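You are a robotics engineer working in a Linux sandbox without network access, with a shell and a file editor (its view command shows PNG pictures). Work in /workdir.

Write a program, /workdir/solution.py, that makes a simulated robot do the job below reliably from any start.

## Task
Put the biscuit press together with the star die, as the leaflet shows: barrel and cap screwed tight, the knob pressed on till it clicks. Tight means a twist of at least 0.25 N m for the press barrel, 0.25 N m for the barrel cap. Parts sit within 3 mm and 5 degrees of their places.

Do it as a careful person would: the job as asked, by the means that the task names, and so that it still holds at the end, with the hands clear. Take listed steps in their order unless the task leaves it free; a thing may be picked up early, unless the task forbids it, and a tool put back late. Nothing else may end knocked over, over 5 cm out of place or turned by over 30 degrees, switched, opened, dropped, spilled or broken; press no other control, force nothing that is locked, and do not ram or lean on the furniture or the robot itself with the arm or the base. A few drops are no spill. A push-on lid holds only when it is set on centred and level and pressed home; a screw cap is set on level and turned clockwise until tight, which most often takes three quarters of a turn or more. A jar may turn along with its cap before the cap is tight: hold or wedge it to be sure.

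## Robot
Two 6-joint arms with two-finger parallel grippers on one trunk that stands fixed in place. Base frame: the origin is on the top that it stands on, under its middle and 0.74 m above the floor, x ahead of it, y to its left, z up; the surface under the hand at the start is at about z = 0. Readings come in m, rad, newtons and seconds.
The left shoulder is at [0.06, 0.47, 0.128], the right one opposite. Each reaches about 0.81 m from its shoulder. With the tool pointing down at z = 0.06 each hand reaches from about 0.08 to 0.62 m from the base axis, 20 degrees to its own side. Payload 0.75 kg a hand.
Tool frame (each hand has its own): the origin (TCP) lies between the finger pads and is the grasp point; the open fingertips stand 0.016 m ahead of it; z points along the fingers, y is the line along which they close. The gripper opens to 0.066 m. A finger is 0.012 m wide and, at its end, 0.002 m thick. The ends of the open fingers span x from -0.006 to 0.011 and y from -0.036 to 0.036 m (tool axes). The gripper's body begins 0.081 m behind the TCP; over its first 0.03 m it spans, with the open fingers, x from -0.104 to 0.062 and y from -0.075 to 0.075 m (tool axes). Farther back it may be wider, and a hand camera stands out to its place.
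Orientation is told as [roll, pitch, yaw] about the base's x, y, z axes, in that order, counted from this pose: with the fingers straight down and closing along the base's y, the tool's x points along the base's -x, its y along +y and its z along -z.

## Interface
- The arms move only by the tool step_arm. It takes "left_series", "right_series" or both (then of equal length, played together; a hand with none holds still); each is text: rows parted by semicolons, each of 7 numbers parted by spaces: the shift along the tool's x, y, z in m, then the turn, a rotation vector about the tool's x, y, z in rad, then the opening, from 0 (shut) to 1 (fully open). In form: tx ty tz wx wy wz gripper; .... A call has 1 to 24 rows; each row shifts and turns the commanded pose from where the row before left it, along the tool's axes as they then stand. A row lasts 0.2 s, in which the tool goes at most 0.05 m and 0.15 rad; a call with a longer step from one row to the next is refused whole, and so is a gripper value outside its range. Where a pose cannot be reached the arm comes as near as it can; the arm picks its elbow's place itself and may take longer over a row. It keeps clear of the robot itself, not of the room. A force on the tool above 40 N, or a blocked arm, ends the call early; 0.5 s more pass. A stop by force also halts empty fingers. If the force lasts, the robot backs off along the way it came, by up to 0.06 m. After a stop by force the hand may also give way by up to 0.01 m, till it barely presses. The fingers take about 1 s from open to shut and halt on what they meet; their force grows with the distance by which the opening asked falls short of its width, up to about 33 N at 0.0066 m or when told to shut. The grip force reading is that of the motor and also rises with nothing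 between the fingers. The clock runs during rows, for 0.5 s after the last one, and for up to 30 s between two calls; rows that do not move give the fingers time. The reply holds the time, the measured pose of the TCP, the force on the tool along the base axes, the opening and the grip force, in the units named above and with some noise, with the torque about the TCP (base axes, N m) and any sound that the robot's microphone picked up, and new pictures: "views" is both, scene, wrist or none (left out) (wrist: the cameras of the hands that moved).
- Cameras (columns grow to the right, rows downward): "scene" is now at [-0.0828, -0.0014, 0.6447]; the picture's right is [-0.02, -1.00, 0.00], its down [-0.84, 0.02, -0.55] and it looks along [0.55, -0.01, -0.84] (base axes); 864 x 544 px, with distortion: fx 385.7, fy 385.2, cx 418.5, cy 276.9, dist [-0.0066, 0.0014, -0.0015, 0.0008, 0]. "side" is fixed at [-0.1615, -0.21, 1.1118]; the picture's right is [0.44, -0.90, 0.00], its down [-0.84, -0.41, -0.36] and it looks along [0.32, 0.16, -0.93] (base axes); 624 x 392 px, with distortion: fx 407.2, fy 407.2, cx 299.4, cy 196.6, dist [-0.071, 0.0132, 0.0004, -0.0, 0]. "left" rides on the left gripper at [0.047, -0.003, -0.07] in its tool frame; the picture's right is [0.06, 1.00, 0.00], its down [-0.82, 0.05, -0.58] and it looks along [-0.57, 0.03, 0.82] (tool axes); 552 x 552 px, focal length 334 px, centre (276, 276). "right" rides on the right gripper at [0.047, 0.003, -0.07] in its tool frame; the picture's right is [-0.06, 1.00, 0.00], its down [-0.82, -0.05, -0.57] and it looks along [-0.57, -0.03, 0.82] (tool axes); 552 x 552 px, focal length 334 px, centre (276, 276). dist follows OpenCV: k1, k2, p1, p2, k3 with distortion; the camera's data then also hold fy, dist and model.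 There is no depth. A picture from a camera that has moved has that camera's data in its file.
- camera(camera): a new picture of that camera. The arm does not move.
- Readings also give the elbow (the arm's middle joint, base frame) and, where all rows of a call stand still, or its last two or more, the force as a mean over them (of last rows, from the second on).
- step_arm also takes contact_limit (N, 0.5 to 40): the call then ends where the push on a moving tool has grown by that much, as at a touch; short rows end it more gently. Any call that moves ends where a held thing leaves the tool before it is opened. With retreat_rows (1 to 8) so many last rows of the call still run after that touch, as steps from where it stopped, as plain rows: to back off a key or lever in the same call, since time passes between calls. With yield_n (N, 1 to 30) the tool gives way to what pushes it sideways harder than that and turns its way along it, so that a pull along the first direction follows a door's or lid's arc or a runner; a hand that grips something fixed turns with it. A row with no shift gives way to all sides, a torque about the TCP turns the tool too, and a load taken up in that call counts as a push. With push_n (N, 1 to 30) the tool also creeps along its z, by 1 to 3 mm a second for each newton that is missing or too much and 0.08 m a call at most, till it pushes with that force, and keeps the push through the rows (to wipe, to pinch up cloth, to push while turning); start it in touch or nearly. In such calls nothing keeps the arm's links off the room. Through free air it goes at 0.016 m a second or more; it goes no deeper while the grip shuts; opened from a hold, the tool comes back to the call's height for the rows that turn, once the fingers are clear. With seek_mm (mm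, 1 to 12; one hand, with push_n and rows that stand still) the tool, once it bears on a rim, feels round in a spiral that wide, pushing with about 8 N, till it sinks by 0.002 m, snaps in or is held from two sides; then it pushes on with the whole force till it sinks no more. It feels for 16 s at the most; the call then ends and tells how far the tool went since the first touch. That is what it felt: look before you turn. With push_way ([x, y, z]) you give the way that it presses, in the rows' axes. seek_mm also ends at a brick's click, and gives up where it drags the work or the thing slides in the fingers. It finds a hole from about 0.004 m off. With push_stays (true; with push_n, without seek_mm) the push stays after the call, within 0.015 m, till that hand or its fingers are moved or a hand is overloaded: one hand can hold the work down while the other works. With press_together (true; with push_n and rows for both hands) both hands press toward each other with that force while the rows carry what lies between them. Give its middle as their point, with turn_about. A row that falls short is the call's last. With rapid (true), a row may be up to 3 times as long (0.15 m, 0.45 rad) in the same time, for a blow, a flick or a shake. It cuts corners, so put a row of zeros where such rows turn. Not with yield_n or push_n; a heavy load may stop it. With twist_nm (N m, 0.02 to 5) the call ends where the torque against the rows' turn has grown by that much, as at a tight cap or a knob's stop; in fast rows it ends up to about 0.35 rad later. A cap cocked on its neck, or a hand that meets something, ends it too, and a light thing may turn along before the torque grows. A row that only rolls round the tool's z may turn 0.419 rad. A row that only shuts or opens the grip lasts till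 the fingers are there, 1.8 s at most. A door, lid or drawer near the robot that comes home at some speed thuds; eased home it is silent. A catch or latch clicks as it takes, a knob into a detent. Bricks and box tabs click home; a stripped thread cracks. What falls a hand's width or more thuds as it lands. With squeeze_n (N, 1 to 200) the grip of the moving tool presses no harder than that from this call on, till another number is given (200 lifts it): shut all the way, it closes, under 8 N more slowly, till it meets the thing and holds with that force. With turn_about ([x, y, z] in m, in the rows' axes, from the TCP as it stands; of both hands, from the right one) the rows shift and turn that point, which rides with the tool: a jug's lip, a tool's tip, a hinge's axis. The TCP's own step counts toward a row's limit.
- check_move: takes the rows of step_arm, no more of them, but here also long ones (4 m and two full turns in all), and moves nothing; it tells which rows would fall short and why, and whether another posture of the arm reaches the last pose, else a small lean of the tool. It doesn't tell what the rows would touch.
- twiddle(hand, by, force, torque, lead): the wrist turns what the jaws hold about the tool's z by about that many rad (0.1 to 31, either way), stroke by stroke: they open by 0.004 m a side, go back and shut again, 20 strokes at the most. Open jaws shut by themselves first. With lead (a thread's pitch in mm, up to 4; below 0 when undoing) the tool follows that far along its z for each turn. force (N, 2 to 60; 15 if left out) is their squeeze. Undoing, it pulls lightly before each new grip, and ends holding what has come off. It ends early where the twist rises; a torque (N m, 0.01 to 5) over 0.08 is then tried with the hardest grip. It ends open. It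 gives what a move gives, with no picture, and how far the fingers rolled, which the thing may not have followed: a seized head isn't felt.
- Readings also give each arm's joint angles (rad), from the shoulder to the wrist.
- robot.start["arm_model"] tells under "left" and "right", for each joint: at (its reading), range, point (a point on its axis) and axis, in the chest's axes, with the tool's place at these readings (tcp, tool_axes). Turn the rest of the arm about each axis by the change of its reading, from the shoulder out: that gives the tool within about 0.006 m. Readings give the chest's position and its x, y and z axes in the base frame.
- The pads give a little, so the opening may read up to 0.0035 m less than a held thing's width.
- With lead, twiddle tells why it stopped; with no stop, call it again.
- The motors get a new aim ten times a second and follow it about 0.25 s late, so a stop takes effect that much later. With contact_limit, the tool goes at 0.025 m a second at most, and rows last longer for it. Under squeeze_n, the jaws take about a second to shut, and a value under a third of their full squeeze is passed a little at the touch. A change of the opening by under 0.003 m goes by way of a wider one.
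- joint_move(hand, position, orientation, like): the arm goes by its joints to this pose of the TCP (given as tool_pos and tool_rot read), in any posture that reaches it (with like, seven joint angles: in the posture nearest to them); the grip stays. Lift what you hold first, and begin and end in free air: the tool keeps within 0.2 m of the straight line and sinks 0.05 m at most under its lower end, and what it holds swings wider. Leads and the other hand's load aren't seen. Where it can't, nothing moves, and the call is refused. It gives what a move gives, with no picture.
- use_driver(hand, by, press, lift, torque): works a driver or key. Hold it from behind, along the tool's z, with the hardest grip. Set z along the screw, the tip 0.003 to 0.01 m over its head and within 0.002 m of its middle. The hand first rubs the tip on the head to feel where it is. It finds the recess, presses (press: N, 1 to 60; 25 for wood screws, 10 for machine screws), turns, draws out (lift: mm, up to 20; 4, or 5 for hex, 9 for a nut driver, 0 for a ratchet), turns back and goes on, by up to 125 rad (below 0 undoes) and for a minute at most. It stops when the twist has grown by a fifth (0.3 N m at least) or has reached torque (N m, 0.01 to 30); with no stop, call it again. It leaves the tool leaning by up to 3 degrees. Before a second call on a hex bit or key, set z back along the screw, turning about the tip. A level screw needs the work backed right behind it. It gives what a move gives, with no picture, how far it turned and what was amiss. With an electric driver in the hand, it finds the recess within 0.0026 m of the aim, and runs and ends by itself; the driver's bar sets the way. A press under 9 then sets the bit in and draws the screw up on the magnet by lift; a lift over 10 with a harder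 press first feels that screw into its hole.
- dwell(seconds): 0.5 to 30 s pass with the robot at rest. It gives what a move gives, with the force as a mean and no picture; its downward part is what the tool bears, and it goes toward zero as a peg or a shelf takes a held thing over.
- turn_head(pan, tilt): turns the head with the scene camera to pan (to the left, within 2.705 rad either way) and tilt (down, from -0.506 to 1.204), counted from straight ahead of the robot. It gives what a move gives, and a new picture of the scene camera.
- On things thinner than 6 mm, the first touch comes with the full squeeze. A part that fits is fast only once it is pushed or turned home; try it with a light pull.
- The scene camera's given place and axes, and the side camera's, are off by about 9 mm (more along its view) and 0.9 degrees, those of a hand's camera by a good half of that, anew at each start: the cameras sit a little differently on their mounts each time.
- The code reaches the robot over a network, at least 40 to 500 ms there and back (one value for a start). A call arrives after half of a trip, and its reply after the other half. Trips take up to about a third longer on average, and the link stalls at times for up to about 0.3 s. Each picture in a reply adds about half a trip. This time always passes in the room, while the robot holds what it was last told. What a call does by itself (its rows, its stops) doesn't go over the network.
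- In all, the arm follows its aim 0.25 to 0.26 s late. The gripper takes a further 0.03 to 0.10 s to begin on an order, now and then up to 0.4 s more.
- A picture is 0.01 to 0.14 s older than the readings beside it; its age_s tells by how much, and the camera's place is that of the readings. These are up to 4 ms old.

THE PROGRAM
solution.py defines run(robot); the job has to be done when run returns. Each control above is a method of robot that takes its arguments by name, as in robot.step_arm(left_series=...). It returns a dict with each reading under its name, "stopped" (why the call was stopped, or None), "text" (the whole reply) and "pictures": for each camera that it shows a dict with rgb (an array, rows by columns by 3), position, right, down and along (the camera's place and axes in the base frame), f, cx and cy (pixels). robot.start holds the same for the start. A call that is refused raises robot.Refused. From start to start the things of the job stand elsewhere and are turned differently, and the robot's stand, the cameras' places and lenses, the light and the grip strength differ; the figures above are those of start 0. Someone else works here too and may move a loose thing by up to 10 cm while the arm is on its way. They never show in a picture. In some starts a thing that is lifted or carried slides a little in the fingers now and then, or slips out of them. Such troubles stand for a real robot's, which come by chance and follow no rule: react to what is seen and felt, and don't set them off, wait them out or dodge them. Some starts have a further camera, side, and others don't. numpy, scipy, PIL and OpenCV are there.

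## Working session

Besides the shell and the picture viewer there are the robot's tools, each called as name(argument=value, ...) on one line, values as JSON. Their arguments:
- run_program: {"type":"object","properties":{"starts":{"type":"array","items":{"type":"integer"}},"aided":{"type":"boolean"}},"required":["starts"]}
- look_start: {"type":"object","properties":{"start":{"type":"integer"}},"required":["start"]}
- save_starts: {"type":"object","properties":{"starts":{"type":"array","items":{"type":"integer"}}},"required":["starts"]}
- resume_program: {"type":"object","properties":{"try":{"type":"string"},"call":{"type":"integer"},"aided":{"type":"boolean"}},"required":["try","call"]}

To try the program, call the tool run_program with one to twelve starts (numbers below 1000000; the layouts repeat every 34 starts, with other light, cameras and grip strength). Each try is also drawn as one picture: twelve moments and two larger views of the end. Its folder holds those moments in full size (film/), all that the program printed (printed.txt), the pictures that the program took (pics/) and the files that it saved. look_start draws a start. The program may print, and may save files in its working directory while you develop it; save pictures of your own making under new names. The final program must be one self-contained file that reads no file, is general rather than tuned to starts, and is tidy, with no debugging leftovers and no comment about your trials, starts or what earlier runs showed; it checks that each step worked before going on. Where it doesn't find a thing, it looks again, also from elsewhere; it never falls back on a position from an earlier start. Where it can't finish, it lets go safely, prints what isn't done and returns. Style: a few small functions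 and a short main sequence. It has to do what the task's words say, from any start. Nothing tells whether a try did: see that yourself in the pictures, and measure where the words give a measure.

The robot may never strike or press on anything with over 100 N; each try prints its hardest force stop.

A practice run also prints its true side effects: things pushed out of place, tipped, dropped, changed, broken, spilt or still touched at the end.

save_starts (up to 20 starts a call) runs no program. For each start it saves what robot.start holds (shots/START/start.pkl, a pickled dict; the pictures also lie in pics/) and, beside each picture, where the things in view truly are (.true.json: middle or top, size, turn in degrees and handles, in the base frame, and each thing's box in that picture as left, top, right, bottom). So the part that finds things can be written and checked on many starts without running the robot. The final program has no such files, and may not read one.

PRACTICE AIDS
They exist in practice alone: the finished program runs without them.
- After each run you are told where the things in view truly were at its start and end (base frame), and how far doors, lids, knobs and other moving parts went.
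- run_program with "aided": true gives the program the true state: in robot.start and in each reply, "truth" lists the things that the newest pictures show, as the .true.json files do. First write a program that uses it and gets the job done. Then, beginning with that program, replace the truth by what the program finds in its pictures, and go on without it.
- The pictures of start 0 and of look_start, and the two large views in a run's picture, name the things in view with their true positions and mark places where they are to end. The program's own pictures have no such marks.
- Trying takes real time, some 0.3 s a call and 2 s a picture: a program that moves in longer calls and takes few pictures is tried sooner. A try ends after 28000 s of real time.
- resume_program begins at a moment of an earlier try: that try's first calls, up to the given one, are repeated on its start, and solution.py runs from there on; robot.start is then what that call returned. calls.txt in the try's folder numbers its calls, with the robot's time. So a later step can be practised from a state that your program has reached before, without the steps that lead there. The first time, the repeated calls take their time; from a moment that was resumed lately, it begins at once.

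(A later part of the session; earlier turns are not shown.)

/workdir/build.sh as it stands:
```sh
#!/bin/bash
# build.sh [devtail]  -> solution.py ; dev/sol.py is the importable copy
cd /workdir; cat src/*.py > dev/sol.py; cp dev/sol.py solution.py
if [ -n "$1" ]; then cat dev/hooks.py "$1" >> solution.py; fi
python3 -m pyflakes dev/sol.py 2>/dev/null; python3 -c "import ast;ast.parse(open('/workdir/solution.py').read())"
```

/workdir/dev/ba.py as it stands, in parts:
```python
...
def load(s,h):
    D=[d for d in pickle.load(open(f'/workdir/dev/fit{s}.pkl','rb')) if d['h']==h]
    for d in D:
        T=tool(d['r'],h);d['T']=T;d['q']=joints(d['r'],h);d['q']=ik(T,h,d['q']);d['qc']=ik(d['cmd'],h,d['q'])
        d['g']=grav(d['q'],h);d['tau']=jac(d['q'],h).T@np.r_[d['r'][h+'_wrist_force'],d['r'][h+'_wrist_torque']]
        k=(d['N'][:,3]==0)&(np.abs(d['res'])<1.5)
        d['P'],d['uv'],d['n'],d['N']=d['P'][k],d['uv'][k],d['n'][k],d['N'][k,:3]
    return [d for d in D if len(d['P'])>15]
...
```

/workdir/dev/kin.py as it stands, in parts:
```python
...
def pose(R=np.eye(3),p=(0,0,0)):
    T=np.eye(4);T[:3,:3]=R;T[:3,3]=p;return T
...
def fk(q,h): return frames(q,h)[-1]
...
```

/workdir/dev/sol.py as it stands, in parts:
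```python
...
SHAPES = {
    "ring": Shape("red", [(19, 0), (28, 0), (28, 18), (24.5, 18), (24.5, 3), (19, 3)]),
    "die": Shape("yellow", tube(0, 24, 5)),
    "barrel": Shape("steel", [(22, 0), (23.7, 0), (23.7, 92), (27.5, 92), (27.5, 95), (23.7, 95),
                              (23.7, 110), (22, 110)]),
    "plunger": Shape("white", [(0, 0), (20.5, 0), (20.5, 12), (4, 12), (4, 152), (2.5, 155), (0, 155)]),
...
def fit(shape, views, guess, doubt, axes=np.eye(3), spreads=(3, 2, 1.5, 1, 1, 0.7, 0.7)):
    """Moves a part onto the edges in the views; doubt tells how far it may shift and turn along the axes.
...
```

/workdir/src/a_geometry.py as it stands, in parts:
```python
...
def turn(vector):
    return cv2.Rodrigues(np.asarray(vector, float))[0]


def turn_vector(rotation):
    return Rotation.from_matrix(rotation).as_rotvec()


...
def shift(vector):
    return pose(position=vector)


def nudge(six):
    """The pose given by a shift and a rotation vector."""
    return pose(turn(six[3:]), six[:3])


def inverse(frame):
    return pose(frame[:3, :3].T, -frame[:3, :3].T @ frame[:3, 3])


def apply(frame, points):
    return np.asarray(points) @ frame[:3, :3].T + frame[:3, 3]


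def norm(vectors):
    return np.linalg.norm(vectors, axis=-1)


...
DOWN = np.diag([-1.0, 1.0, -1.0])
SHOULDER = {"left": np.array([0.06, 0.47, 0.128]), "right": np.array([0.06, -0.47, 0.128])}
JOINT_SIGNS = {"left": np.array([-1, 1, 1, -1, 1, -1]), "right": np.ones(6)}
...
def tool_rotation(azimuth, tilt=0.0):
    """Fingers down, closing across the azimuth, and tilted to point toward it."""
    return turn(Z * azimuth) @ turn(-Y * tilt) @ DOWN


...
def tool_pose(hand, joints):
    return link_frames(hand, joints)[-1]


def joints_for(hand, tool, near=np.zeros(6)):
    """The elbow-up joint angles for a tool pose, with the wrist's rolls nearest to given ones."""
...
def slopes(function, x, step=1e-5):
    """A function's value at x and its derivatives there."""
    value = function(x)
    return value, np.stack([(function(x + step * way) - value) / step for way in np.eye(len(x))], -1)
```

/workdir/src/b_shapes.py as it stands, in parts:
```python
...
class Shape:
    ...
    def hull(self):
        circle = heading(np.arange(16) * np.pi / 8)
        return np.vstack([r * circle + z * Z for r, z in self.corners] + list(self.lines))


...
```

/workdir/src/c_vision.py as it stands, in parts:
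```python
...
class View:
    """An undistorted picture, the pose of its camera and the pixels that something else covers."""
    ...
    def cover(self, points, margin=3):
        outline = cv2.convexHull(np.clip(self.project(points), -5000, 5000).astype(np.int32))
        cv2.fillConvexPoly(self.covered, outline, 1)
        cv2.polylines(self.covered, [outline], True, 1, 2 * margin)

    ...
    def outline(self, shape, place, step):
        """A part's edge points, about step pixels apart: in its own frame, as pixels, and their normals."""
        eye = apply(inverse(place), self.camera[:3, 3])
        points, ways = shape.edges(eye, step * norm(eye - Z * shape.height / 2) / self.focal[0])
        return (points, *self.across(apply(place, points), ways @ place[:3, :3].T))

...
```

```bash
cd /workdir; cat dev/kin.py dev/ba.py dev/boardfit.py dev/cal0.py dev/geo.py lay.py mont.py; python3 lay.py 0 9 12; ls runs; ls v | head -50
```

```text
import numpy as np
from scipy.spatial.transform import Rotation as Rot
R0=np.diag([-1.,1,-1])
def rv(v): return Rot.from_rotvec(v).as_matrix()
def pose(R=np.eye(3),p=(0,0,0)):
    T=np.eye(4);T[:3,:3]=R;T[:3,3]=p;return T
def rot(rpy): return Rot.from_euler('xyz',rpy).as_matrix()@R0
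def rpy(R): return Rot.from_matrix(R@R0).as_euler('xyz')
def inv(T): return pose(T[:3,:3].T,-T[:3,:3].T@T[:3,3])
def rvec(R): return Rot.from_matrix(R).as_rotvec()
SH={'left':np.array([0.06,0.47,0.128]),'right':np.array([0.06,-0.47,0.128])}
SG={'left':np.array([-1,1,1,-1,1,-1.]),'right':np.ones(6)}
def joints(r,h): return np.delete(np.array(r[h+'_joint angles']),2)*SG[h]
def tool(r,h): return pose(rot(r[h+'_tool_rot']),r[h+'_tool_pos'])
AX=np.array([[0,0,1],[0,1,0],[0,1,0],[0,0,1],[0,1,0],[0,0,1.]])
OF=np.array([[0,0,0],[0,0,0],[0.05955,0,0.3],[0,0,0.2],[0,0,0.1],[0,0,0.1]])
L=0.1
def frames(q,h):
    T=pose(p=SH[h]);F=[]
    for a,o,x in zip(AX,OF,q):
        T=T@pose(rv(a*x),o);F.append(T)
    F.append(T@pose(p=[0,0,L]))
    return F
def fk(q,h): return frames(q,h)[-1]
def jac(q,h):
    F=frames(q,h);p=F[-1][:3,3]
    J=np.zeros((6,6))
    for i in range(6):
        a=F[i][:3,:3]@AX[i];J[:3,i]=np.cross(a,p-F[i][:3,3]);J[3:,i]=a
    return J
def ik(T,h,q):
    q=np.array(q,float)
    for _ in range(20):
        A=fk(q,h);e=np.r_[T[:3,3]-A[:3,3],rvec(T[:3,:3]@A[:3,:3].T)]
        if np.abs(e).max()<1e-7:break
        J=jac(q,h);d=np.linalg.solve(J.T@J+1e-6*np.eye(6),J.T@e);q+=d/max(1,np.abs(d).max()/0.5)
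    return q
def rows(A,B,g,step=0.03,turn=0.12,n=1):
    w=rvec(A[:3,:3].T@B[:3,:3]);d=B[:3,3]-A[:3,3]
    n=max(n,int(np.ceil(max(np.linalg.norm(d)/step,np.linalg.norm(w)/turn))))
    out=[]
    for k in range(n):
        R=A[:3,:3]@rv(w*k/n)
        out.append(list(R.T@d/n)+list(w/n)+[g])
    return out
def text(rs): return '; '.join(' '.join('%.6f'%x for x in r) for r in rs)
def aim(h,p,yaw=0,tilt=0,side=0):
    """tool at p, leaning outward by tilt, rolled by yaw from the arm's plane"""
    az=np.arctan2(p[1]-SH[h][1],p[0]-SH[h][0])
    return pose(rv([0,0,az])@rv([side,0,0])@rv([0,-tilt,0])@rv([0,0,yaw])@R0,p)
import sys,pickle;sys.path.insert(0,'/workdir/dev')
from boardfit import *
def grav(q,h):
    F=frames(q,h)
    M=[(1,0.793,[0.02,0,0.264]),(2,0.322,[0,0,0.1057]),(3,0.414,[0,0,0.0513]),(4,0.115,[0,0,0.047]),(5,0.65,[-0.015,0,0.03])]
    t=np.zeros(6)
    for i in range(6):
        a=F[i][:3,:3]@AX[i]
        for k,m,c in M:
            if k>=i: t[i]+=np.cross((F[k]@np.r_[c,1])[:3]-F[i][:3,3],[0,0,-9.81*m])@a
    return t
def load(s,h):
    D=[d for d in pickle.load(open(f'/workdir/dev/fit{s}.pkl','rb')) if d['h']==h]
    for d in D:
        T=tool(d['r'],h);d['T']=T;d['q']=joints(d['r'],h);d['q']=ik(T,h,d['q']);d['qc']=ik(d['cmd'],h,d['q'])
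        d['g']=grav(d['q'],h);d['tau']=jac(d['q'],h).T@np.r_[d['r'][h+'_wrist_force'],d['r'][h+'_wrist_torque']]
        k=(d['N'][:,3]==0)&(np.abs(d['res'])<1.5)
        d['P'],d['uv'],d['n'],d['N']=d['P'][k],d['uv'][k],d['n'][k],d['N'][k,:3]
    return [d for d in D if len(d['P'])>15]
def solve(D,h,use,verbose=True):
    spec=dict(off=(6,.05),mp=(3,.01),mr=(3,.02),sag=(6,.03),bl=(6,.02),bp=(3,.005),br=(3,.01),f=(1,10),gain=(6,.02),k1=(1,.05),sg=(6,.02),tau=(6,.02),c=(2,3),rho=(1,.003),px=(1,1),ln=(4,.003),bz=(1,.003))
    idx={};n=0;sd=[]
    for k in use: idx[k]=slice(n,n+spec[k][0]);n+=spec[k][0];sd+=[spec[k][1]]*spec[k][0]
    sd=np.array(sd)
    def g(x,k): return x[idx[k]] if k in idx else np.zeros(spec[k][0])
    def cam(x,d):
        q=d['q']+g(x,'off')+g(x,'sag')*d['g']+g(x,'bl')*np.tanh((d['qc']-d['q'])/0.001)+g(x,'gain')*(d['q']-[0,0,1.6,0,1.5,0])+g(x,'sg')*np.tanh(d['g']/0.02)+g(x,'tau')*d['tau']
        Bs=pose(p=SH[h]+g(x,'bp'))@pose(rv(g(x,'br')))@pose(p=-SH[h])
        return Bs@fk(q,h)@inv(d['T'])@d['C0']@pose(rv(g(x,'mr')),g(x,'mp'))
    def res1(x,d,C=None):
        C=cam(x,d);m=np.cross(np.cross(d['N'],[0,0,1]),d['P']-C[:3,3]);m/=np.linalg.norm(m,axis=1)[:,None];m*=np.sign((m*(d['N']+[0,0,1])).sum(1))[:,None];P=d['P']+g(x,'rho')*(m-d['N']-[0,0,1])
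        u=proj(C,P,1,0)[0];u=u*(1+g(x,'k1')*(u**2).sum(1,keepdims=True))*(333.5+g(x,'f'))+275.5+g(x,'c')
        return ((u-d['uv'])*d['n']).sum(1)+g(x,'px')
    r=least_squares(lambda x:np.concatenate([res1(x,d)[::2] for d in D]+[x/sd]),np.zeros(n),x_scale=sd,loss='soft_l1',f_scale=1,max_nfev=25)
    e=r.fun[:-n]
    print(h,'+'.join(use),'med %.2f rms %.2f'%(np.median(abs(e)),np.sqrt(np.mean(np.minimum(e**2,25)))))
    if verbose:
        for k in use: print('    ',k,g(r.x,k)*(1 if k in('f','k1','c','px') else 1e3))
    return r.x,cam,res1
if __name__=='__main__':
  for s in(0,9):
    for h in('right','left'):
        D=load(s,h)
        b=['off','mp','mr']
        solve(D,h,b,0);solve(D,h,b+['sag'],0);solve(D,h,b+['sag','bl'],0);solve(D,h,b+['sag','bp','br'],0);solve(D,h,b+['sag','gain'],0)
        solve(D,h,b+['sag','bl','bp','br','gain','f','k1','sg','tau'])
import sys,pickle,cv2;sys.path.insert(0,'/workdir/dev')
from kin import *
from scipy.optimize import least_squares
np.set_printoptions(precision=3,suppress=True,linewidth=200)
def campose(p):
    R=np.c_[p['right'],p['down'],p['along']];return pose(Rot.from_matrix(R).as_matrix(),p['position'])
def proj(C,P,f=333.5,c=275.5):
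    v=(P-C[:3,3])@C[:3,:3];return v[...,:2]/v[...,2:]*f+c,v[...,2]
def samp(im,uv): 
    s=uv.shape[:-1];u=uv.reshape(-1,1,2).astype(np.float32) if uv.ndim==2 else uv.astype(np.float32)
    return cv2.remap(im,u,None,cv2.INTER_LINEAR,borderMode=cv2.BORDER_CONSTANT,borderValue=np.nan).reshape(s+im.shape[2:])
def teal(rgb):
    a=cv2.GaussianBlur(rgb.astype(np.float32),(0,0),0.7)+4
    s=np.log(a[...,1]/a[...,0]);b=np.log(a[...,2]/a[...,1]);g=a.mean(2)
    s[(g<45)|(b<-0.7)|(s<-0.35)|(s>0.55)]=np.nan
    return s
def board_pts(B,size,C):
    P=[];N=[]
    for k in range(4):
        n=np.array([[1,0,0],[0,1,0],[-1,0,0],[0,-1,0]][k],float);t=np.array([-n[1],n[0],0])
        half=abs(n[:2]@size)/2;ln=abs(t[:2]@size)/2-0.006
        nw=B[:3,:3]@n;m=B[:3,3]+nw*half
        vis=(C[:3,3]-m)@nw>0
        for s in np.linspace(-ln,ln,24):
            p=m+B[:3,:3]@t*s;p[2]=0 if vis else 0.008
            P.append(p);N.append(np.r_[nw,vis])
    return np.array(P),np.array(N)
def measure(S,C,P,N,w):
    uv,z=proj(C,P);t=proj(C,P+np.cross(N[:,:3],[0,0,1])*1e-3)[0]-uv;n=np.c_[-t[:,1],t[:,0]];n/=np.linalg.norm(n,axis=1)[:,None]
    n*=np.sign((n*(proj(C,P+N[:,:3]*1e-3)[0]-uv)).sum(1))[:,None]
    k=4;o=np.arange(-w-k,w+k+1)
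    pr=samp(S,uv[:,None]+n[:,None]*o[:,None])
    win=np.lib.stride_tricks.sliding_window_view(pr,2*k+1,axis=1)
    ins=win[...,:k-1].mean(2);out=win[...,k+2:].mean(2)
    d=np.nan_to_num(win[...,:k].mean(2)-win[...,k+1:].mean(2),nan=-1)
    j=d.argmax(1);i=np.arange(len(P));ok=(d[i,j]>0.1)&(z>0.05)
    f=(win[i,j]-out[i,j,None])/(ins[i,j]-out[i,j]+1e-9)[:,None]
    e=j-w+f[:,k-2:k+3].sum(1)-2.5
    ok&=np.abs(e-(j-w))<1.5
    return ok,uv+n*e[:,None],n
def fit(pic,boards,C0):
    S=teal(pic['rgb']);x=np.zeros(6)
    C=lambda x:C0@pose(rv(x[3:]),x[:3])
    for w,sc in((40,6),(20,3),(8,1),(4,.5),(3,.5)):
        P,N=map(np.vstack,zip(*[board_pts(B,s,C(x)) for B,s in boards]))
        ok,uv,n=measure(S,C(x),P,N,w)
        if ok.sum()<15:return None
        wt=np.where(N[ok,3]>0,0.5,1)
        r=least_squares(lambda x:np.r_[((proj(C(x),P[ok])[0]-uv[ok])*n[ok]).sum(1)*wt,x/np.r_[[.02]*3,[.1]*3]*sc*.5],x,loss='cauchy',f_scale=sc,x_scale=[.01]*3+[.03]*3)
        x=r.x
    res=r.fun[:-6]/wt
    return dict(C=C(x),P=P[ok],N=N[ok],uv=uv[ok],n=n[ok],res=res,sd=np.sqrt(np.diag(np.linalg.inv(r.jac.T@r.jac)))*0.5)
if __name__=='__main__':
  for s in sys.argv[1:]:
    T,log=pickle.load(open(f'/workdir/runs/004_start{s}/log.pkl','rb'))
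    boards=[(pose(rv([0,0,np.radians(T[b]['yaw'])]),T[b]['centre']),np.array(T[b]['size'][:2])) for b in('die board','barrel board')]
    out=[]
    for L_ in log:
        if 'g' in L_: continue
        C0=campose(L_['pic']);f=fit(L_['pic'],boards,C0)
        if f is None: continue
        E=inv(C0)@f['C'];f.update(h=L_['h'],r=L_['r'],cmd=L_['cmd'],C0=C0);out.append(f)
        if len(out)%12==0: print(L_['h'],len(f['res']),'%.2f %.2f'%(np.median(np.abs(f['res'])),np.median(f['res'][f['N'][:,3]>0])),(f['C'][:3,3]-C0[:3,3])*1e3,np.degrees(rvec(f['C'][:3,:3]@C0[:3,:3].T)),f['sd'][:3]*1e3)
    pickle.dump(out,open(f'/workdir/dev/fit{s}.pkl','wb'))
import ba
from ba import *
src=open('ba.py').read().replace("P=d['P']+g(x,'rho')*","P=d['P']+0.002*")
exec(src.split("if __name__")[0])
out={}
for s in (0,9,12):
  for h in('right','left'):
    D=load(s,h);x,_,_=solve(D,h,['off','mp','mr','bp','br'],0);print(x*1e3)
    M=np.mean([inv(d['T'])@d['C0'] for d in D],0);M[:3,:3]=Rot.from_matrix(M[:3,:3]).as_matrix();M[:3,3]=[.0473,.00285*(1 if h=='right' else -1),-.07005]
    out[s,h]=dict(off=x[:6],M0=M,M=M@pose(rv(x[9:12]),x[6:9]),B=pose(p=SH[h]+x[12:15])@pose(rv(x[15:18]))@pose(p=-SH[h]),bias=np.mean([(d['C0']@inv(M))[:3,3]-d['T'][:3,3] for d in D],0))
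    print(rvec(M[:3,:3]).round(5).tolist())
pickle.dump(out,open('/workdir/dev/cal.pkl','wb'))
import pickle,kin
from sol import *
np.set_printoptions(precision=2,suppress=True,linewidth=200)
cal=pickle.load(open('/workdir/dev/cal.pkl','rb'))
def mkview(p,s=0):
    v=View(p['pic']);h=p['h'];c=cal[s,h];T=v.camera@inverse(c['M0']);q=joints_for(h,T,kin.joints(p['r'],h))
    v.tool=c['B']@tool_pose(h,q+c['off']);v.camera=v.tool@c['M'];v.raw=p['pic']['rgb'];return v
log,pics=pickle.load(open('/workdir/runs/005_start0/log.pkl','rb'))
def draw(v,shape,T,size=500,step=4):
    _,px,_=v.outline(shape,T,step);c=(px.min(0)+px.max(0))/2;w=(px.max(0)-px.min(0)).max()*1.15+8;S=size/w
    A=np.array([[S,0,size/2-c[0]*S],[0,S,size/2-c[1]*S]]);im=cv2.warpAffine(np.ascontiguousarray(v.raw[...,::-1]),A,(size,size),flags=cv2.INTER_CUBIC)
    for u in px@A[:,:2].T+A[:,2]: cv2.circle(im,tuple(np.round(u*16).astype(int)),18,(255,255,0),-1,cv2.LINE_AA,4)
    return im
if __name__=='__main__':
    at=dict(ring=((.174,-.003,0),[4,5]),die=((.178,-.185,.016),[0,1]),grip=((.288,-.16,.016),[2,3]),knob=((.096,.035,0),[6]),sleeve=((.048,-.088,0),[7]),barrel=((.408,.281,0),[8,9,10]),cap=((.189,.296,.008),[11]),plunger=((.084,.276,0),[12,13,14]))
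    ims=[]
    for n,(p,ks) in at.items():
        V=[mkview(pics[k]) for k in ks];T0=pose(turn(Z*np.pi/2),p)
        T,sh=fit(SHAPES[n],V,T0,[.003,.003,.002 if len(ks)>1 else 0,0,0,.02*(n=='grip')]);print(n,(T[:3,3]-p)*1e3,round(sh,2))
        for v in V[-1:] if n not in('barrel','plunger') else V: ims.append(draw(v,SHAPES[n],T,450))
    cv2.imwrite('/workdir/v/a.png',np.vstack([np.hstack(ims[i:i+4]) for i in (0,4,8)]))
import json,glob,pickle,sys
names=['die ring','star die','press barrel','plunger','barrel cap','stop sleeve','plunger knob','barrel board','press leaflet']
def truth(i):
    T={}
    for f in glob.glob(f'/workdir/shots/{i}/pics/*.true.json'):
        for t in json.load(open(f))['things']: T[t['name']]=t
    return T
if __name__=='__main__':
  print(names)
  for i in map(int,sys.argv[1:]):
    T=truth(i)
    s=''
    for n in names:
        if n in T:
            t=T[n]; s+='%4d,%4d,%2d%s|'%(t['centre'][0]*1000,t['centre'][1]*1000,t['foot_top_z'][0]*1000, ('t%d'%t['tilt'] if t['tilt'] else '')+('y%d'%t['yaw'] if n in('press leaflet',) else ''))
        else: s+='  none |'
    print(i,s, T['finger grip']['yaw'], set(T)-set(names)-{'finger grip','ribbon die','flower die','die board'})
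import sys,cv2,numpy as np
# mont.py out cols scale files...
out,cols,sc=sys.argv[1],int(sys.argv[2]),float(sys.argv[3])
ims=[]
for f in sys.argv[4:]:
    im=cv2.imread(f); im=cv2.resize(im,None,fx=sc,fy=sc,interpolation=cv2.INTER_AREA if sc<1 else cv2.INTER_CUBIC)
    cv2.putText(im,f.split('/')[-1][:-4],(4,14),0,0.45,(255,0,255),1); ims.append(im)
H=max(i.shape[0] for i in ims);W=max(i.shape[1] for i in ims)
rows=(len(ims)+cols-1)//cols
M=np.zeros((rows*H,cols*W,3),np.uint8)
for k,i in enumerate(ims): M[k//cols*H:k//cols*H+i.shape[0],k%cols*W:k%cols*W+i.shape[1]]=i
cv2.imwrite(out,M)
['die ring', 'star die', 'press barrel', 'plunger', 'barrel cap', 'stop sleeve', 'plunger knob', 'barrel board', 'press leaflet']
0  174,  -3, 0| 178,-185,16| 408, 281, 0|  84, 276, 0| 189, 296, 8|  48, -88, 0|  96,  35, 0| 238, 220, 0|  none | -90.0 {'yellow t-shirt'}
9  354, -20, 0| 278,-185,16| 385,  81, 0|  94, 251, 0| 335, 191, 8| 486,-348, 0| 231, 364, 0| 338, 220, 0| 567,  73, 0y-88| -90.0 set()
12  373,-101, 0| 278,-285,16| 278, 124, 8| 194,  21, 0| 227, 261, 0| 467,-392, 0| 171,-181, 0| 338, 120, 0| 575, -48, 0y-84| -90.0 set()
003_start0
004_start0
004_start12
004_start9
005_start0
006_start0
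006_start18
a.png
b.png
m0.png
m12.png
m16.png
m20.png
m29.png
m4.png
m8.png
```

View /workdir/start0/pics/000_scene.png

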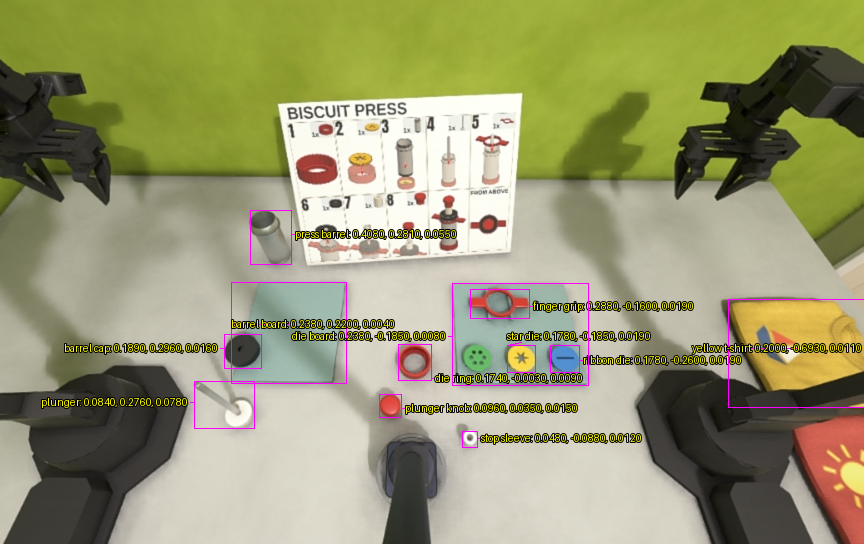

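```bash
cd /workdir; cat > src/d_arm.py <<'EOF'


# ---------------------------------------------------------------- the arms

MOUNT = {"left": nudge([0.0473, -0.00285, -0.07005, -0.4899, -0.4614, 1.4589]),
         "right": nudge([0.0473, 0.00285, -0.07005, -0.4691, -0.4976, 1.5737])}
FULL_OPENING = 0.066
SHAKE = np.outer([1, 1, -0.8, -0.8, 0.6, 0.6, -0.45, -0.45, 0.3, 0.3, -0.15, -0.15, 0],
                 [0.006, -0.02, 0.016, 0.016, -0.016, 0])


def between(start, end, share):
    """The pose that lies this share of the straight way from start to end."""
    return pose(turn(turn_vector(end[:3, :3] @ start[:3, :3].T) * share) @ start[:3, :3],
                start[:3, 3] + (end[:3, 3] - start[:3, 3]) * share)


def difference(start, end):
    return np.r_[end[:3, 3] - start[:3, 3], turn_vector(end[:3, :3] @ start[:3, :3].T)]


class Arm:
    """One arm. It takes and gives true poses: errors holds those of its joints, base and camera mount."""

    def __init__(self, robot, hand, readings):
        self.robot, self.hand, self.readings = robot, hand, readings
        self.errors, self.opening = np.zeros(18), 1.0

    def reading(self, name):
        return np.array(self.readings[f"{self.hand}_{name}"])

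    def call(self, control, **arguments):
        self.readings.update(getattr(self.robot, control)(**arguments))
        return self.readings["stopped"]

    def base(self, errors):
        return shift(SHOULDER[self.hand]) @ nudge(errors[6:12]) @ shift(-SHOULDER[self.hand])

    def true_pose(self, joints, errors=None):
        errors = self.errors if errors is None else errors
        return self.base(errors) @ tool_pose(self.hand, joints + errors[:6])

    def solve(self, tool, near=None):
        near = self.joints if near is None else near
        return joints_for(self.hand, inverse(self.base(self.errors)) @ tool, near + self.errors[:6]) - self.errors[:6]

    @property
    def joints(self):
        """The joint readings, made finer by the reading of the tool's position."""
        rough = np.delete(self.reading("joint angles"), 2) * JOINT_SIGNS[self.hand]
        position, slope = slopes(lambda joints: tool_pose(self.hand, joints)[:3, 3], rough)
        return rough + np.linalg.pinv(slope) @ (self.reading("tool_pos") - position)

    @property
    def tool(self):
        return self.true_pose(self.joints)

    @property
    def mount(self):
        return MOUNT[self.hand] @ nudge(self.errors[12:])

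    def follow(self, path, pace=1.0, **options):
        """Goes through these joint angles; returns why the robot stopped early, if it did."""
        rows, last = [], tool_pose(self.hand, self.joints)
        for joints in path:
            start, end = last, tool_pose(self.hand, joints)
            way = difference(start, end)
            count = int(max(norm(way[:3]) / 0.03, norm(way[3:]) / 0.13) / pace) + 1
            for share in np.arange(1, count + 1) / count:
                step, last = inverse(last) @ between(start, end, share), between(start, end, share)
                rows.append([*step[:3, 3], *turn_vector(step[:3, :3])])
        return self.play(rows, **options)

    def play(self, rows, **options):
        for first in range(0, len(rows), 24):
            series = "; ".join(" ".join(f"{x:.6f}" for x in [*row, self.opening]) for row in rows[first:first + 24])
            stopped = self.call("step_arm", **{f"{self.hand}_series": series}, **options)
            if stopped:
                return stopped
        return None

    def line(self, target, pace=1.0, **options):
        start = self.tool
        count = int(norm(difference(start, target)) / 0.1) + 1
        return self.follow([self.solve(between(start, target, (k + 1) / count)) for k in range(count)], pace, **options)

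    def grip(self, width, **options):
        self.opening = min(1.0, width / FULL_OPENING)
        self.play([np.zeros(6)], **options)

    def settle(self, target, sideways=1.5 * MM, along=2 * MM, tries=8, shake=1.0):
        """Corrects the pose till it reads true; a dying shake frees the joints from their friction."""
        for attempt in range(tries):
            miss = difference(self.tool, target)
            if norm(miss[:2]) < sideways and abs(miss[2]) < along and norm(miss[3:]) < 0.7 * DEG:
                return True
            self.follow(self.solve(between(self.tool, target, 1 if attempt < 2 else 0.7)) + SHAKE * shake)
        return False

    def look(self):
        self.call("dwell", seconds=0.5)
        view = View(self.robot.camera(camera=self.hand)["pictures"][self.hand])
        view.camera = self.tool @ self.mount
        return view
EOF
cat > dev/hooks.py <<'EOF'


# ======== development hooks
import pickle, os, sys
np.set_printoptions(precision=2, suppress=True, linewidth=200)
def true_cal(arm, s):
    c = pickle.load(open('/workdir/dev/cal.pkl', 'rb'))[s, arm.hand]
    B = shift(-SHOULDER[arm.hand]) @ shift(c['bias']) @ c['B'] @ shift(SHOULDER[arm.hand]); M = inverse(MOUNT[arm.hand]) @ c['M']
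    arm.errors = np.r_[c['off'], B[:3, 3], turn_vector(B[:3, :3]), M[:3, 3], turn_vector(M[:3, :3])]
_n = [0]
def overlay(view, items, name):
    im = np.ascontiguousarray(np.clip(view.rgb, 0, 255).astype(np.uint8)[..., ::-1])
    for shape, T in items:
        for u in view.outline(shape, T, 5)[1]: cv2.circle(im, tuple(np.round(np.clip(u,-999,1999) * 16).astype(int)), 12, (255, 255, 0), -1, cv2.LINE_AA, 4)
    _n[0] += 1; cv2.imwrite('o%02d_%s.png' % (_n[0], name), im)
def truth(robot, *names):
    T = {t['name']: t for t in robot.camera(camera='scene')['truth']}
    for n in names: print('   TRUTH', n, T[n]['centre'], 'yaw', T[n]['yaw'], 'tilt', T[n]['tilt'], T[n]['foot_top_z']) if n in T else print('   TRUTH', n, 'hidden')
    return T
def show(T): return '%s tilt %s' % (T[:3, 3] * 1e3, T[:2, 2] / DEG)
EOF
python3 - <<'EOF'
import pickle
s=pickle.load(open('/workdir/shots/0/start.pkl','rb'));print(s.keys()); print({k:v for k,v in s['pictures']['right'].items() if k!='rgb'})
log,pics=pickle.load(open('/workdir/runs/005_start0/log.pkl','rb'))
print({k:v for k,v in pics[0]['pic'].items() if k!='rgb'}); print(pics[0]['r'].keys());print(pics[0]['r'].get('text'))
import sys;sys.path.insert(0,'/workdir/dev')
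from kin import *
np.set_printoptions(precision=2,suppress=True,linewidth=200)
for s in (0,9,12):
  T,L=pickle.load(open(f'/workdir/runs/004_start{s}/log.pkl','rb'))
  for h in ('left','right'):
    E=np.array([tool(d['r'],h)[:3,3]-fk(joints(d['r'],h),h)[:3,3] for d in L if d['h']==h and 'g' not in d])*1e3
    print(s,h,E.mean(0),E.std(0), pickle.load(open('/workdir/dev/cal.pkl','rb'))[s,h]['bias']*1e3)
EOF
```

```text
dict_keys(['stopped', 'text', 't', 'left_tool_pos', 'left_tool_rot', 'left_wrist_force', 'left_wrist_torque', 'left_width', 'left_gripper_force', 'left_joint angles', 'left_elbow', 'right_tool_pos', 'right_tool_rot', 'right_wrist_force', 'right_wrist_torque', 'right_width', 'right_gripper_force', 'right_joint angles', 'right_elbow', 'chest position', 'chest axes', 'head pan, tilt', 'pictures', 'arm_model'])
{'position': array([ 0.3489, -0.4662,  0.2742]), 'right': array([ 0.0539,  0.9986, -0.0021]), 'down': array([ 0.8218, -0.0431,  0.5681]), 'along': array([ 0.5672, -0.0324, -0.823 ]), 'f': 333.5, 'cx': 276.0, 'cy': 276.0, 'age_s': 0.043}
{'position': array([ 0.1226, -0.3148,  0.0879]), 'right': array([-0.9135,  0.4051,  0.0385]), 'down': array([0.1774, 0.3117, 0.9335]), 'along': array([ 0.3662,  0.8595, -0.3566]), 'f': 333.5, 'cx': 276.0, 'cy': 276.0, 'age_s': 0.046}
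dict_keys(['stopped', 'text', 't', 'left_tool_pos', 'left_tool_rot', 'left_wrist_force', 'left_mean force', 'left_wrist_torque', 'left_width', 'left_gripper_force', 'left_joint angles', 'left_elbow', 'right_tool_pos', 'right_tool_rot', 'right_wrist_force', 'right_mean force', 'right_wrist_torque', 'right_width', 'right_gripper_force', 'right_joint angles', 'right_elbow', "right joints allow a turn about the tool's z of", 'chest position', 'chest axes', 'head pan, tilt'])
t: 103.5
left_tool_pos: [0.3003, 0.4699, 0.2664]
left_tool_rot: [0.002, 0.012, -0.002]
left_wrist_force: [1.1, 0.3, 0.6]
left_mean force: [0.18, 0.33, 0.21]
left_wrist_torque: [0.03, 0.03, 0.0]
left_width: 0.066
left_gripper_force: 0.1
left_joint angles: [0.002, -0.375, 0.0, 1.822, -0.002, 1.709, -0.002]
left_elbow: [0.0039, 0.4698, 0.43]
right_tool_pos: [0.1539, -0.2435, 0.0575]
right_tool_rot: [0.007, -0.595, 1.197]
right_wrist_force: [1.3, 7.4, -1.1]
right_mean force: [2.98, 7.37, -1.24]
right_wrist_torque: [-0.23, 0.12, 0.05]
right_width: 0.0664
right_gripper_force: 0.0
right_joint angles: [1.152, -0.506, 0.0, 2.791, 0.122, 0.267, -0.157]
right_elbow: [0.0228, -0.5551, 0.4174]
right joints allow a turn about the tool's z of: [2.618, -2.443]
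chest position: [0.0, -0.0, 0.1281]
chest axes: [[1.0, 0.0, 0.0], [0.0, 1.0, 0.0], [0.0, 0.0, 1.0]]
head pan, tilt: [-0.019, 0.991]
0 left [ 0.03 -0.01  0.32] [0.2  0.18 0.23] [0.06 0.09 0.23]
0 right [0.03 0.04 0.28] [0.24 0.25 0.29] [-0.37  0.81 -0.97]
9 left [ 0.01 -0.07  0.33] [0.27 0.24 0.27] [-0.12 -0.09  0.26]
9 right [0.   0.01 0.25] [0.25 0.23 0.25] [-0.02 -1.04 -1.08]
12 left [0.05 0.01 0.3 ] [0.24 0.24 0.29] [-0.15  0.12  0.22]
12 right [0.01 0.03 0.3 ] [0.22 0.22 0.25] [-0.81 -0.31 -0.95]
```

```bash
cd /workdir; sed -i 's/0.47, 0.128\]/0.47, 0.1283]/g' src/a_geometry.py; grep -n SHOULDER src/a_geometry.py | head -1
cat >> dev/hooks.py <<'EOF'
def jump(arm, T):
    R = tool_pose(arm.hand, arm.solve(T, np.zeros(6)))
    q = arm.solve(T, np.zeros(6)); like = np.insert(q * JOINT_SIGNS[arm.hand], 2, 0)
    arm.call('joint_move', hand=arm.hand, position=list(R[:3, 3]), orientation=list(Rotation.from_matrix(R[:3, :3] @ DOWN).as_euler('xyz')), like=list(like))
def az(arm, p): return np.arctan2(*(np.array(p[:2]) - SHOULDER[arm.hand][:2])[::-1])
def state(arm, tag):
    print(tag, show(arm.tool), 'w %.1f' % (arm.reading('width') * 1e3), 'gf', arm.reading('gripper_force'), 'F', arm.reading('wrist_force'), 'M', arm.reading('wrist_torque'), '|', arm.readings['stopped'], [l for l in arm.readings['text'].split('\n') if not l.startswith(('left_', 'right_', 'chest', 'head', 't:')) and 'allow a turn' not in l])
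def locate(arm, name, guess, doubt=(.003, .003, 0, 0, 0, 0), axes=np.eye(3), others=()):
    v = arm.look()
    for s, T in others: v.cover(apply(T, SHAPES[s].hull()))
    T, share = fit(SHAPES[name], [v], guess, doubt, axes); overlay(v, [(SHAPES[name], T)], name)
    print('  fit', name, show(T), 'share %.2f' % share); return T
def xpick(arm, name, p, height, yaw=0, tilt=0, up=0.09, **kw):
    R = tool_rotation(az(arm, p) + yaw, tilt); top = p[2] + SHAPES[name].height
    T = pose(R, [p[0], p[1], max(top + 0.045, p[2] + height + .03)])
    jump(arm, shift([0, 0, up]) @ T); arm.line(T); arm.settle(T, 0.004, 0.004)
    P = locate(arm, name, shift(p)); G = pose(R, P[:3, 3] + Z * height)
    arm.line(shift(Z * 0.012) @ G, 0.5); arm.settle(shift(Z * 0.012) @ G, 0.002, 0.002); arm.line(G, 0.2); ok = arm.settle(G, 0.001, 0.0012, shake=0.6); state(arm, 'at grasp %s' % ok)
    arm.grip(0, **kw); state(arm, 'shut'); H = inverse(arm.tool) @ P
    arm.line(shift(Z * 0.06) @ arm.tool, 0.5); state(arm, 'lifted')
    H2 = inverse(arm.tool) @ locate(arm, name, arm.tool @ H, [.002, .002, .001, .03, .03, 0]); print('  in hand', show(H), '->', show(H2))
    return H2
EOF
cat > dev/e1.py <<'EOF'
def run(robot):
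    readings = dict(robot.start); arm = Arm(robot, 'right', readings); true_cal(arm, 0)
    H = xpick(arm, 'die', [.178, -.185, .016], 0.016)
    ring = shift([.174, -.003, 0]); R = tool_rotation(az(arm, [.174, -.003]))
    def tool_for(P):
        Q = R @ H[:3, :3]; a = np.cross(Q[:, 2], P[:3, 2]); R2 = turn(a) @ R
        return pose(R2, P[:3, 3] - R2 @ H[:3, 3])
    T = tool_for(shift([-.01, -.045, .06]) @ ring); arm.line(T); arm.settle(T, .004, .004)
    ring = locate(arm, 'ring', ring, others=[('die', arm.tool @ H)])
    T = tool_for(shift(Z * .04) @ ring); arm.line(T); arm.settle(T, .002, .002)
    ring = locate(arm, 'ring', ring, others=[('die', arm.tool @ H)])
    T = tool_for(shift(Z * .022) @ ring); arm.line(T, .2); ok = arm.settle(T, .0005, .0012, 15, 0.6); state(arm, 'over ring %s' % ok); print(show(arm.tool @ H))
    locate(arm, 'die', arm.tool @ H, [.002, .002, .001, .03, .03, 0])
    arm.grip(0.058); state(arm, 'open'); arm.line(shift(Z * .05) @ arm.tool); arm.grip(1)
    locate(arm, 'ring', ring); locate(arm, 'die', shift(Z * .004) @ ring)
    arm.line(shift([0, -.2, .05]) @ arm.tool); truth(robot, 'die ring', 'star die')
EOF
./build.sh dev/e1.py
```

```text
73:SHOULDER = {"left": np.array([0.06, 0.47, 0.1283]), "right": np.array([0.06, -0.47, 0.1283])}
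```

run_program(starts=[0], aided=true)

```text
start 0: the program ran to its end; ended at 112 s after 52 calls; force stops 0; side effects: none; picture: runs/007_start0/film.png
truly, at the start (base frame, m): die ring middle [0.174, -0.003, 0.009], turned 113.0 degrees; star die middle [0.178, -0.185, 0.019], turned 90.0 degrees; plunger middle [0.084, 0.276, 0.078], turned -90.0 degrees; finger grip middle [0.288, -0.16, 0.019], turned -90.0 degrees; stop sleeve middle [0.048, -0.088, 0.012], turned -167.0 degrees; press barrel middle [0.408, 0.281, 0.055], turned 87.0 degrees; barrel cap middle [0.189, 0.296, 0.016], turned -111.0 degrees; plunger knob middle [0.096, 0.035, 0.015], turned 46.0 degrees; ribbon die middle [0.178, -0.26, 0.019], turned 90.0 degrees; yellow t-shirt middle [0.2, -0.693, 0.011]; barrel board middle [0.238, 0.22, 0.004], turned -90.0 degrees; die board middle [0.238, -0.185, 0.008], turned -90.0 degrees
truly, at the end (base frame, m): die ring middle [0.178, -0.004, 0.009], turned 113.0 degrees; star die middle [0.177, -0.003, 0.007], turned 97.0 degrees; plunger middle [0.084, 0.276, 0.078], turned -90.0 degrees; finger grip middle [0.288, -0.16, 0.019], turned -90.0 degrees; stop sleeve middle [0.048, -0.088, 0.012], turned -167.0 degrees; press barrel middle [0.408, 0.281, 0.055], turned 87.0 degrees; barrel cap middle [0.189, 0.296, 0.016], turned -111.0 degrees; plunger knob middle [0.096, 0.035, 0.015], turned 46.0 degrees; ribbon die middle [0.178, -0.26, 0.019], turned 90.0 degrees; die board middle [0.238, -0.185, 0.008], turned -90.0 degrees; flower die middle [0.178, -0.11, 0.019], turned 90.0 degrees; barrel board middle [0.238, 0.22, 0.004], turned -90.0 degrees; press leaflet middle [0.494, 0.018, 0.133], turned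 -85.0 degrees
  fit die [ 177.97 -185.19   16.  ] tilt [0. 0.] share 0.83
at grasp True [ 178.4  -184.8    30.98] tilt [ 0.25 -0.23] w 66.4 gf 0.0 F [-0.1 -0.1 -2.2] M [0.05 0.   0.01] | None []
shut [ 178.4  -184.7    31.08] tilt [ 0.25 -0.21] w 46.3 gf 33.2 F [ 0.4  3.7 -0.2] M [-0.11  0.    0.03] | None []
lifted [ 177.66 -187.87   85.31] tilt [-0.12 -0.89] w 46.3 gf 33.4 F [-0.1  1.2 -6.4] M [ 0.2  -0.16  0.02] | None []
  fit die [ 177.29 -188.12   70.91] tilt [-0.47 -0.16] share 0.67
  in hand [ 0.59  0.3  15.08] tilt [ 0.1  -0.32] -> [ 0.15  0.3  14.4 ] tilt [1.2  0.14]
  fit ring [173.6   -2.94  -0.  ] tilt [0. 0.] share 0.99
  fit ring [174.03  -3.01   0.  ] tilt [0. 0.] share 0.82
over ring True [174.94  -2.75  36.45] tilt [-0.37 -1.14] w 46.3 gf 33.5 F [-0.1  0.9 -1.2] M [-0.08  0.02 -0.02] | None []
[174.52  -3.1   22.05] tilt [-0.05  0.01]
  fit die [174.68  -3.41  21.43] tilt [0.09 1.35] share 0.82
open [175.24  -2.85  36.74] tilt [-0.27 -1.15] w 57.9 gf 0.0 F [-0.4 -2.6 -1.8] M [ 0.23  0.01 -0.02] | None []
  fit ring [173.78  -3.19   0.  ] tilt [0. 0.] share 0.35
  fit die [176.11  -2.9    4.  ] tilt [0. 0.] share 0.69
   TRUTH die ring [0.178, -0.004, 0.009] yaw 113.0 tilt 0 [0.0, 0.018]
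   TRUTH star die [0.177, -0.003, 0.007] yaw 97.0 tilt 0 [0.004, 0.009]
```

```bash
cd /workdir; python3 mont.py v/a.png 4 0.8 runs/007_start0/o0*.png; ls runs/007_start0 runs/007_start0/film
```

```text
runs/007_start0:
calls.txt
film
film.png
o01_die.png
o02_die.png
o03_ring.png
o04_ring.png
o05_die.png
o06_ring.png
o07_die.png
pics
printed.txt
solution.py

runs/007_start0/film:
00_0s.png
01_13s.png
02_20s.png
03_34s.png
04_48s.png
05_54s.png
06_67s.png
07_74s.png
08_87s.png
09_101s.png
10_107s.png
11_112s.png
```

View /workdir/v/a.png

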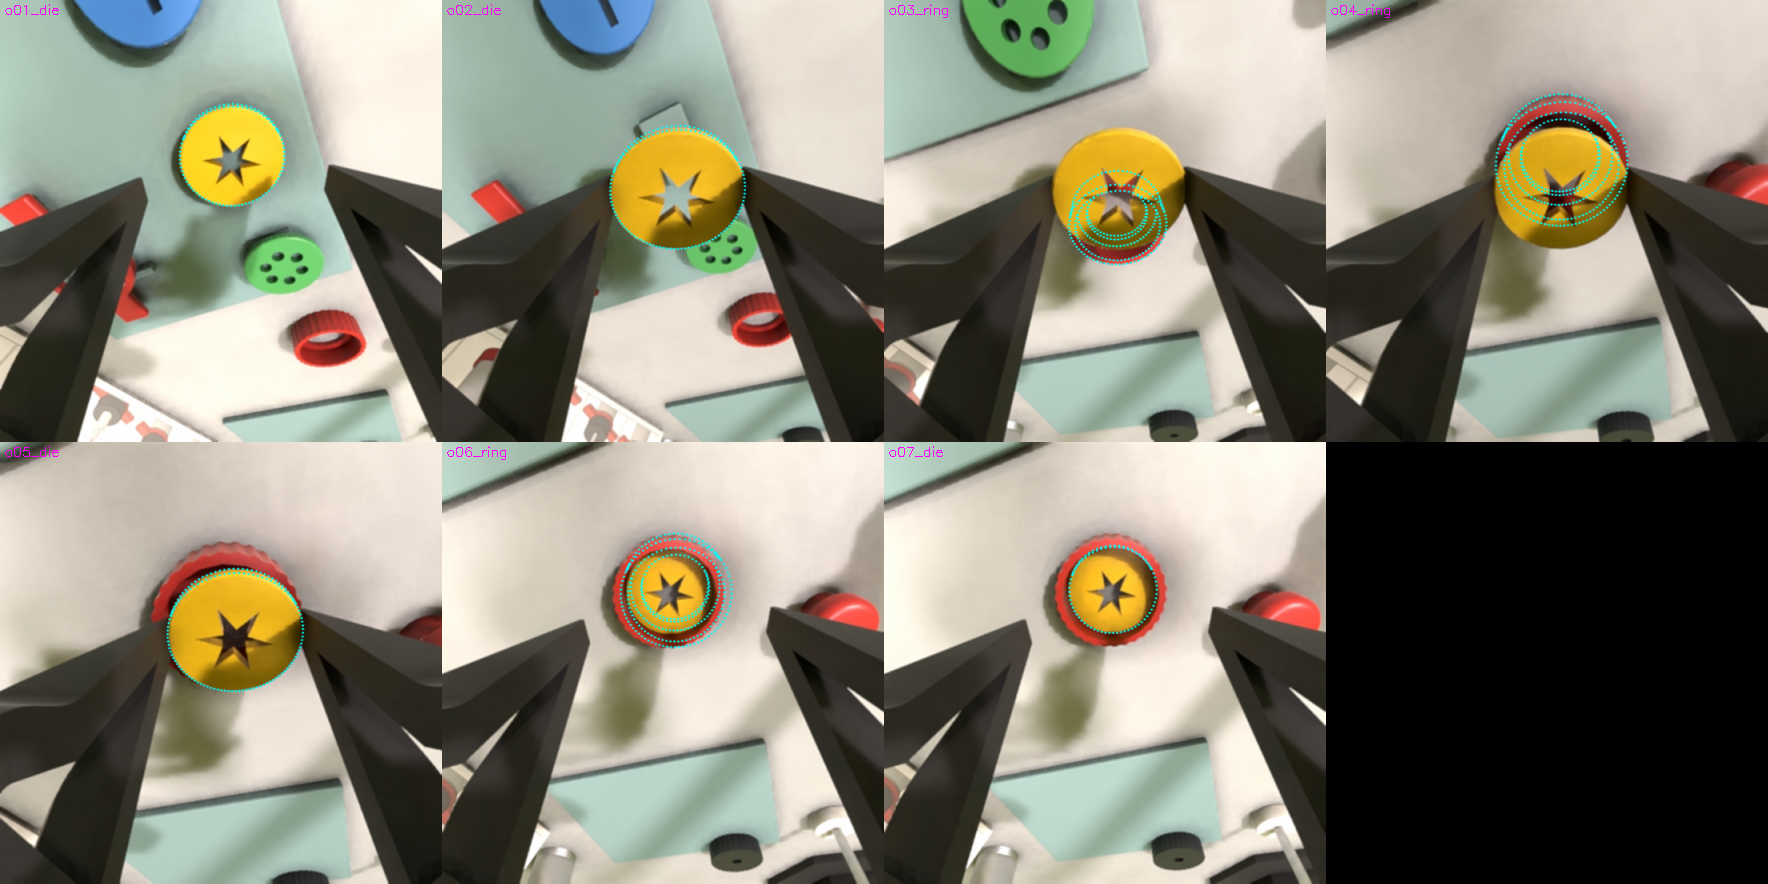

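```bash
cd /workdir; cat >> dev/hooks.py <<'EOF'
def tool_for(R, H, P):
    Q = R @ H[:3, :3]; R2 = turn(np.cross(Q[:, 2], P[:3, 2])) @ R
    return pose(R2, P[:3, 3] - R2 @ H[:3, 3])
EOF
cat > dev/e2.py <<'EOF'
def run(robot):
    readings = dict(robot.start); arm = Arm(robot, 'left', readings); true_cal(arm, 0); other = Arm(robot, 'right', readings)
    jump(other, pose(tool_rotation(0), [.3, -.47, .25]))
    H = xpick(arm, 'barrel', [.408, .281, 0], 0.113)
    ring = shift([.178, -.004, 0]); R = tool_rotation(az(arm, [.178, -.004]))
    T = tool_for(R, H, shift([0.01, .03, .06]) @ ring); arm.follow([arm.solve(T)]); arm.settle(T, .004, .004)
    H = inverse(arm.tool) @ locate(arm, 'barrel', arm.tool @ H, [.002, .002, .001, .03, .03, 0]); print(show(H))
    ring = locate(arm, 'ring', ring, others=[('barrel', arm.tool @ H)])
    T = tool_for(R, H, shift(Z * .035) @ ring); arm.line(T); arm.settle(T, .002, .002)
    ring = locate(arm, 'ring', ring, others=[('barrel', arm.tool @ H)])
    T = tool_for(R, H, shift(Z * .022) @ ring); arm.line(T, .2); ok = arm.settle(T, .0005, .0012, 15, 0.6); state(arm, 'over ring %s' % ok); print(show(arm.tool @ H))
    pickle.dump(H, open('/workdir/dev/H.pkl', 'wb'))
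    for k in range(8):
        arm.play([[0, 0, .003, 0, 0, 0]]); state(arm, 'down'); print('    ', show(arm.tool @ H))
    locate(arm, 'barrel', arm.tool @ H, [.002, .002, .001, .03, .03, 0])
    truth(robot, 'die ring', 'star die', 'press barrel')
EOF
./build.sh dev/e2.py; tail -3 runs/007_start0/calls.txt
```

```text
50 108.6 s camera
51 111.3 s step_arm
52 111.5 s camera
```

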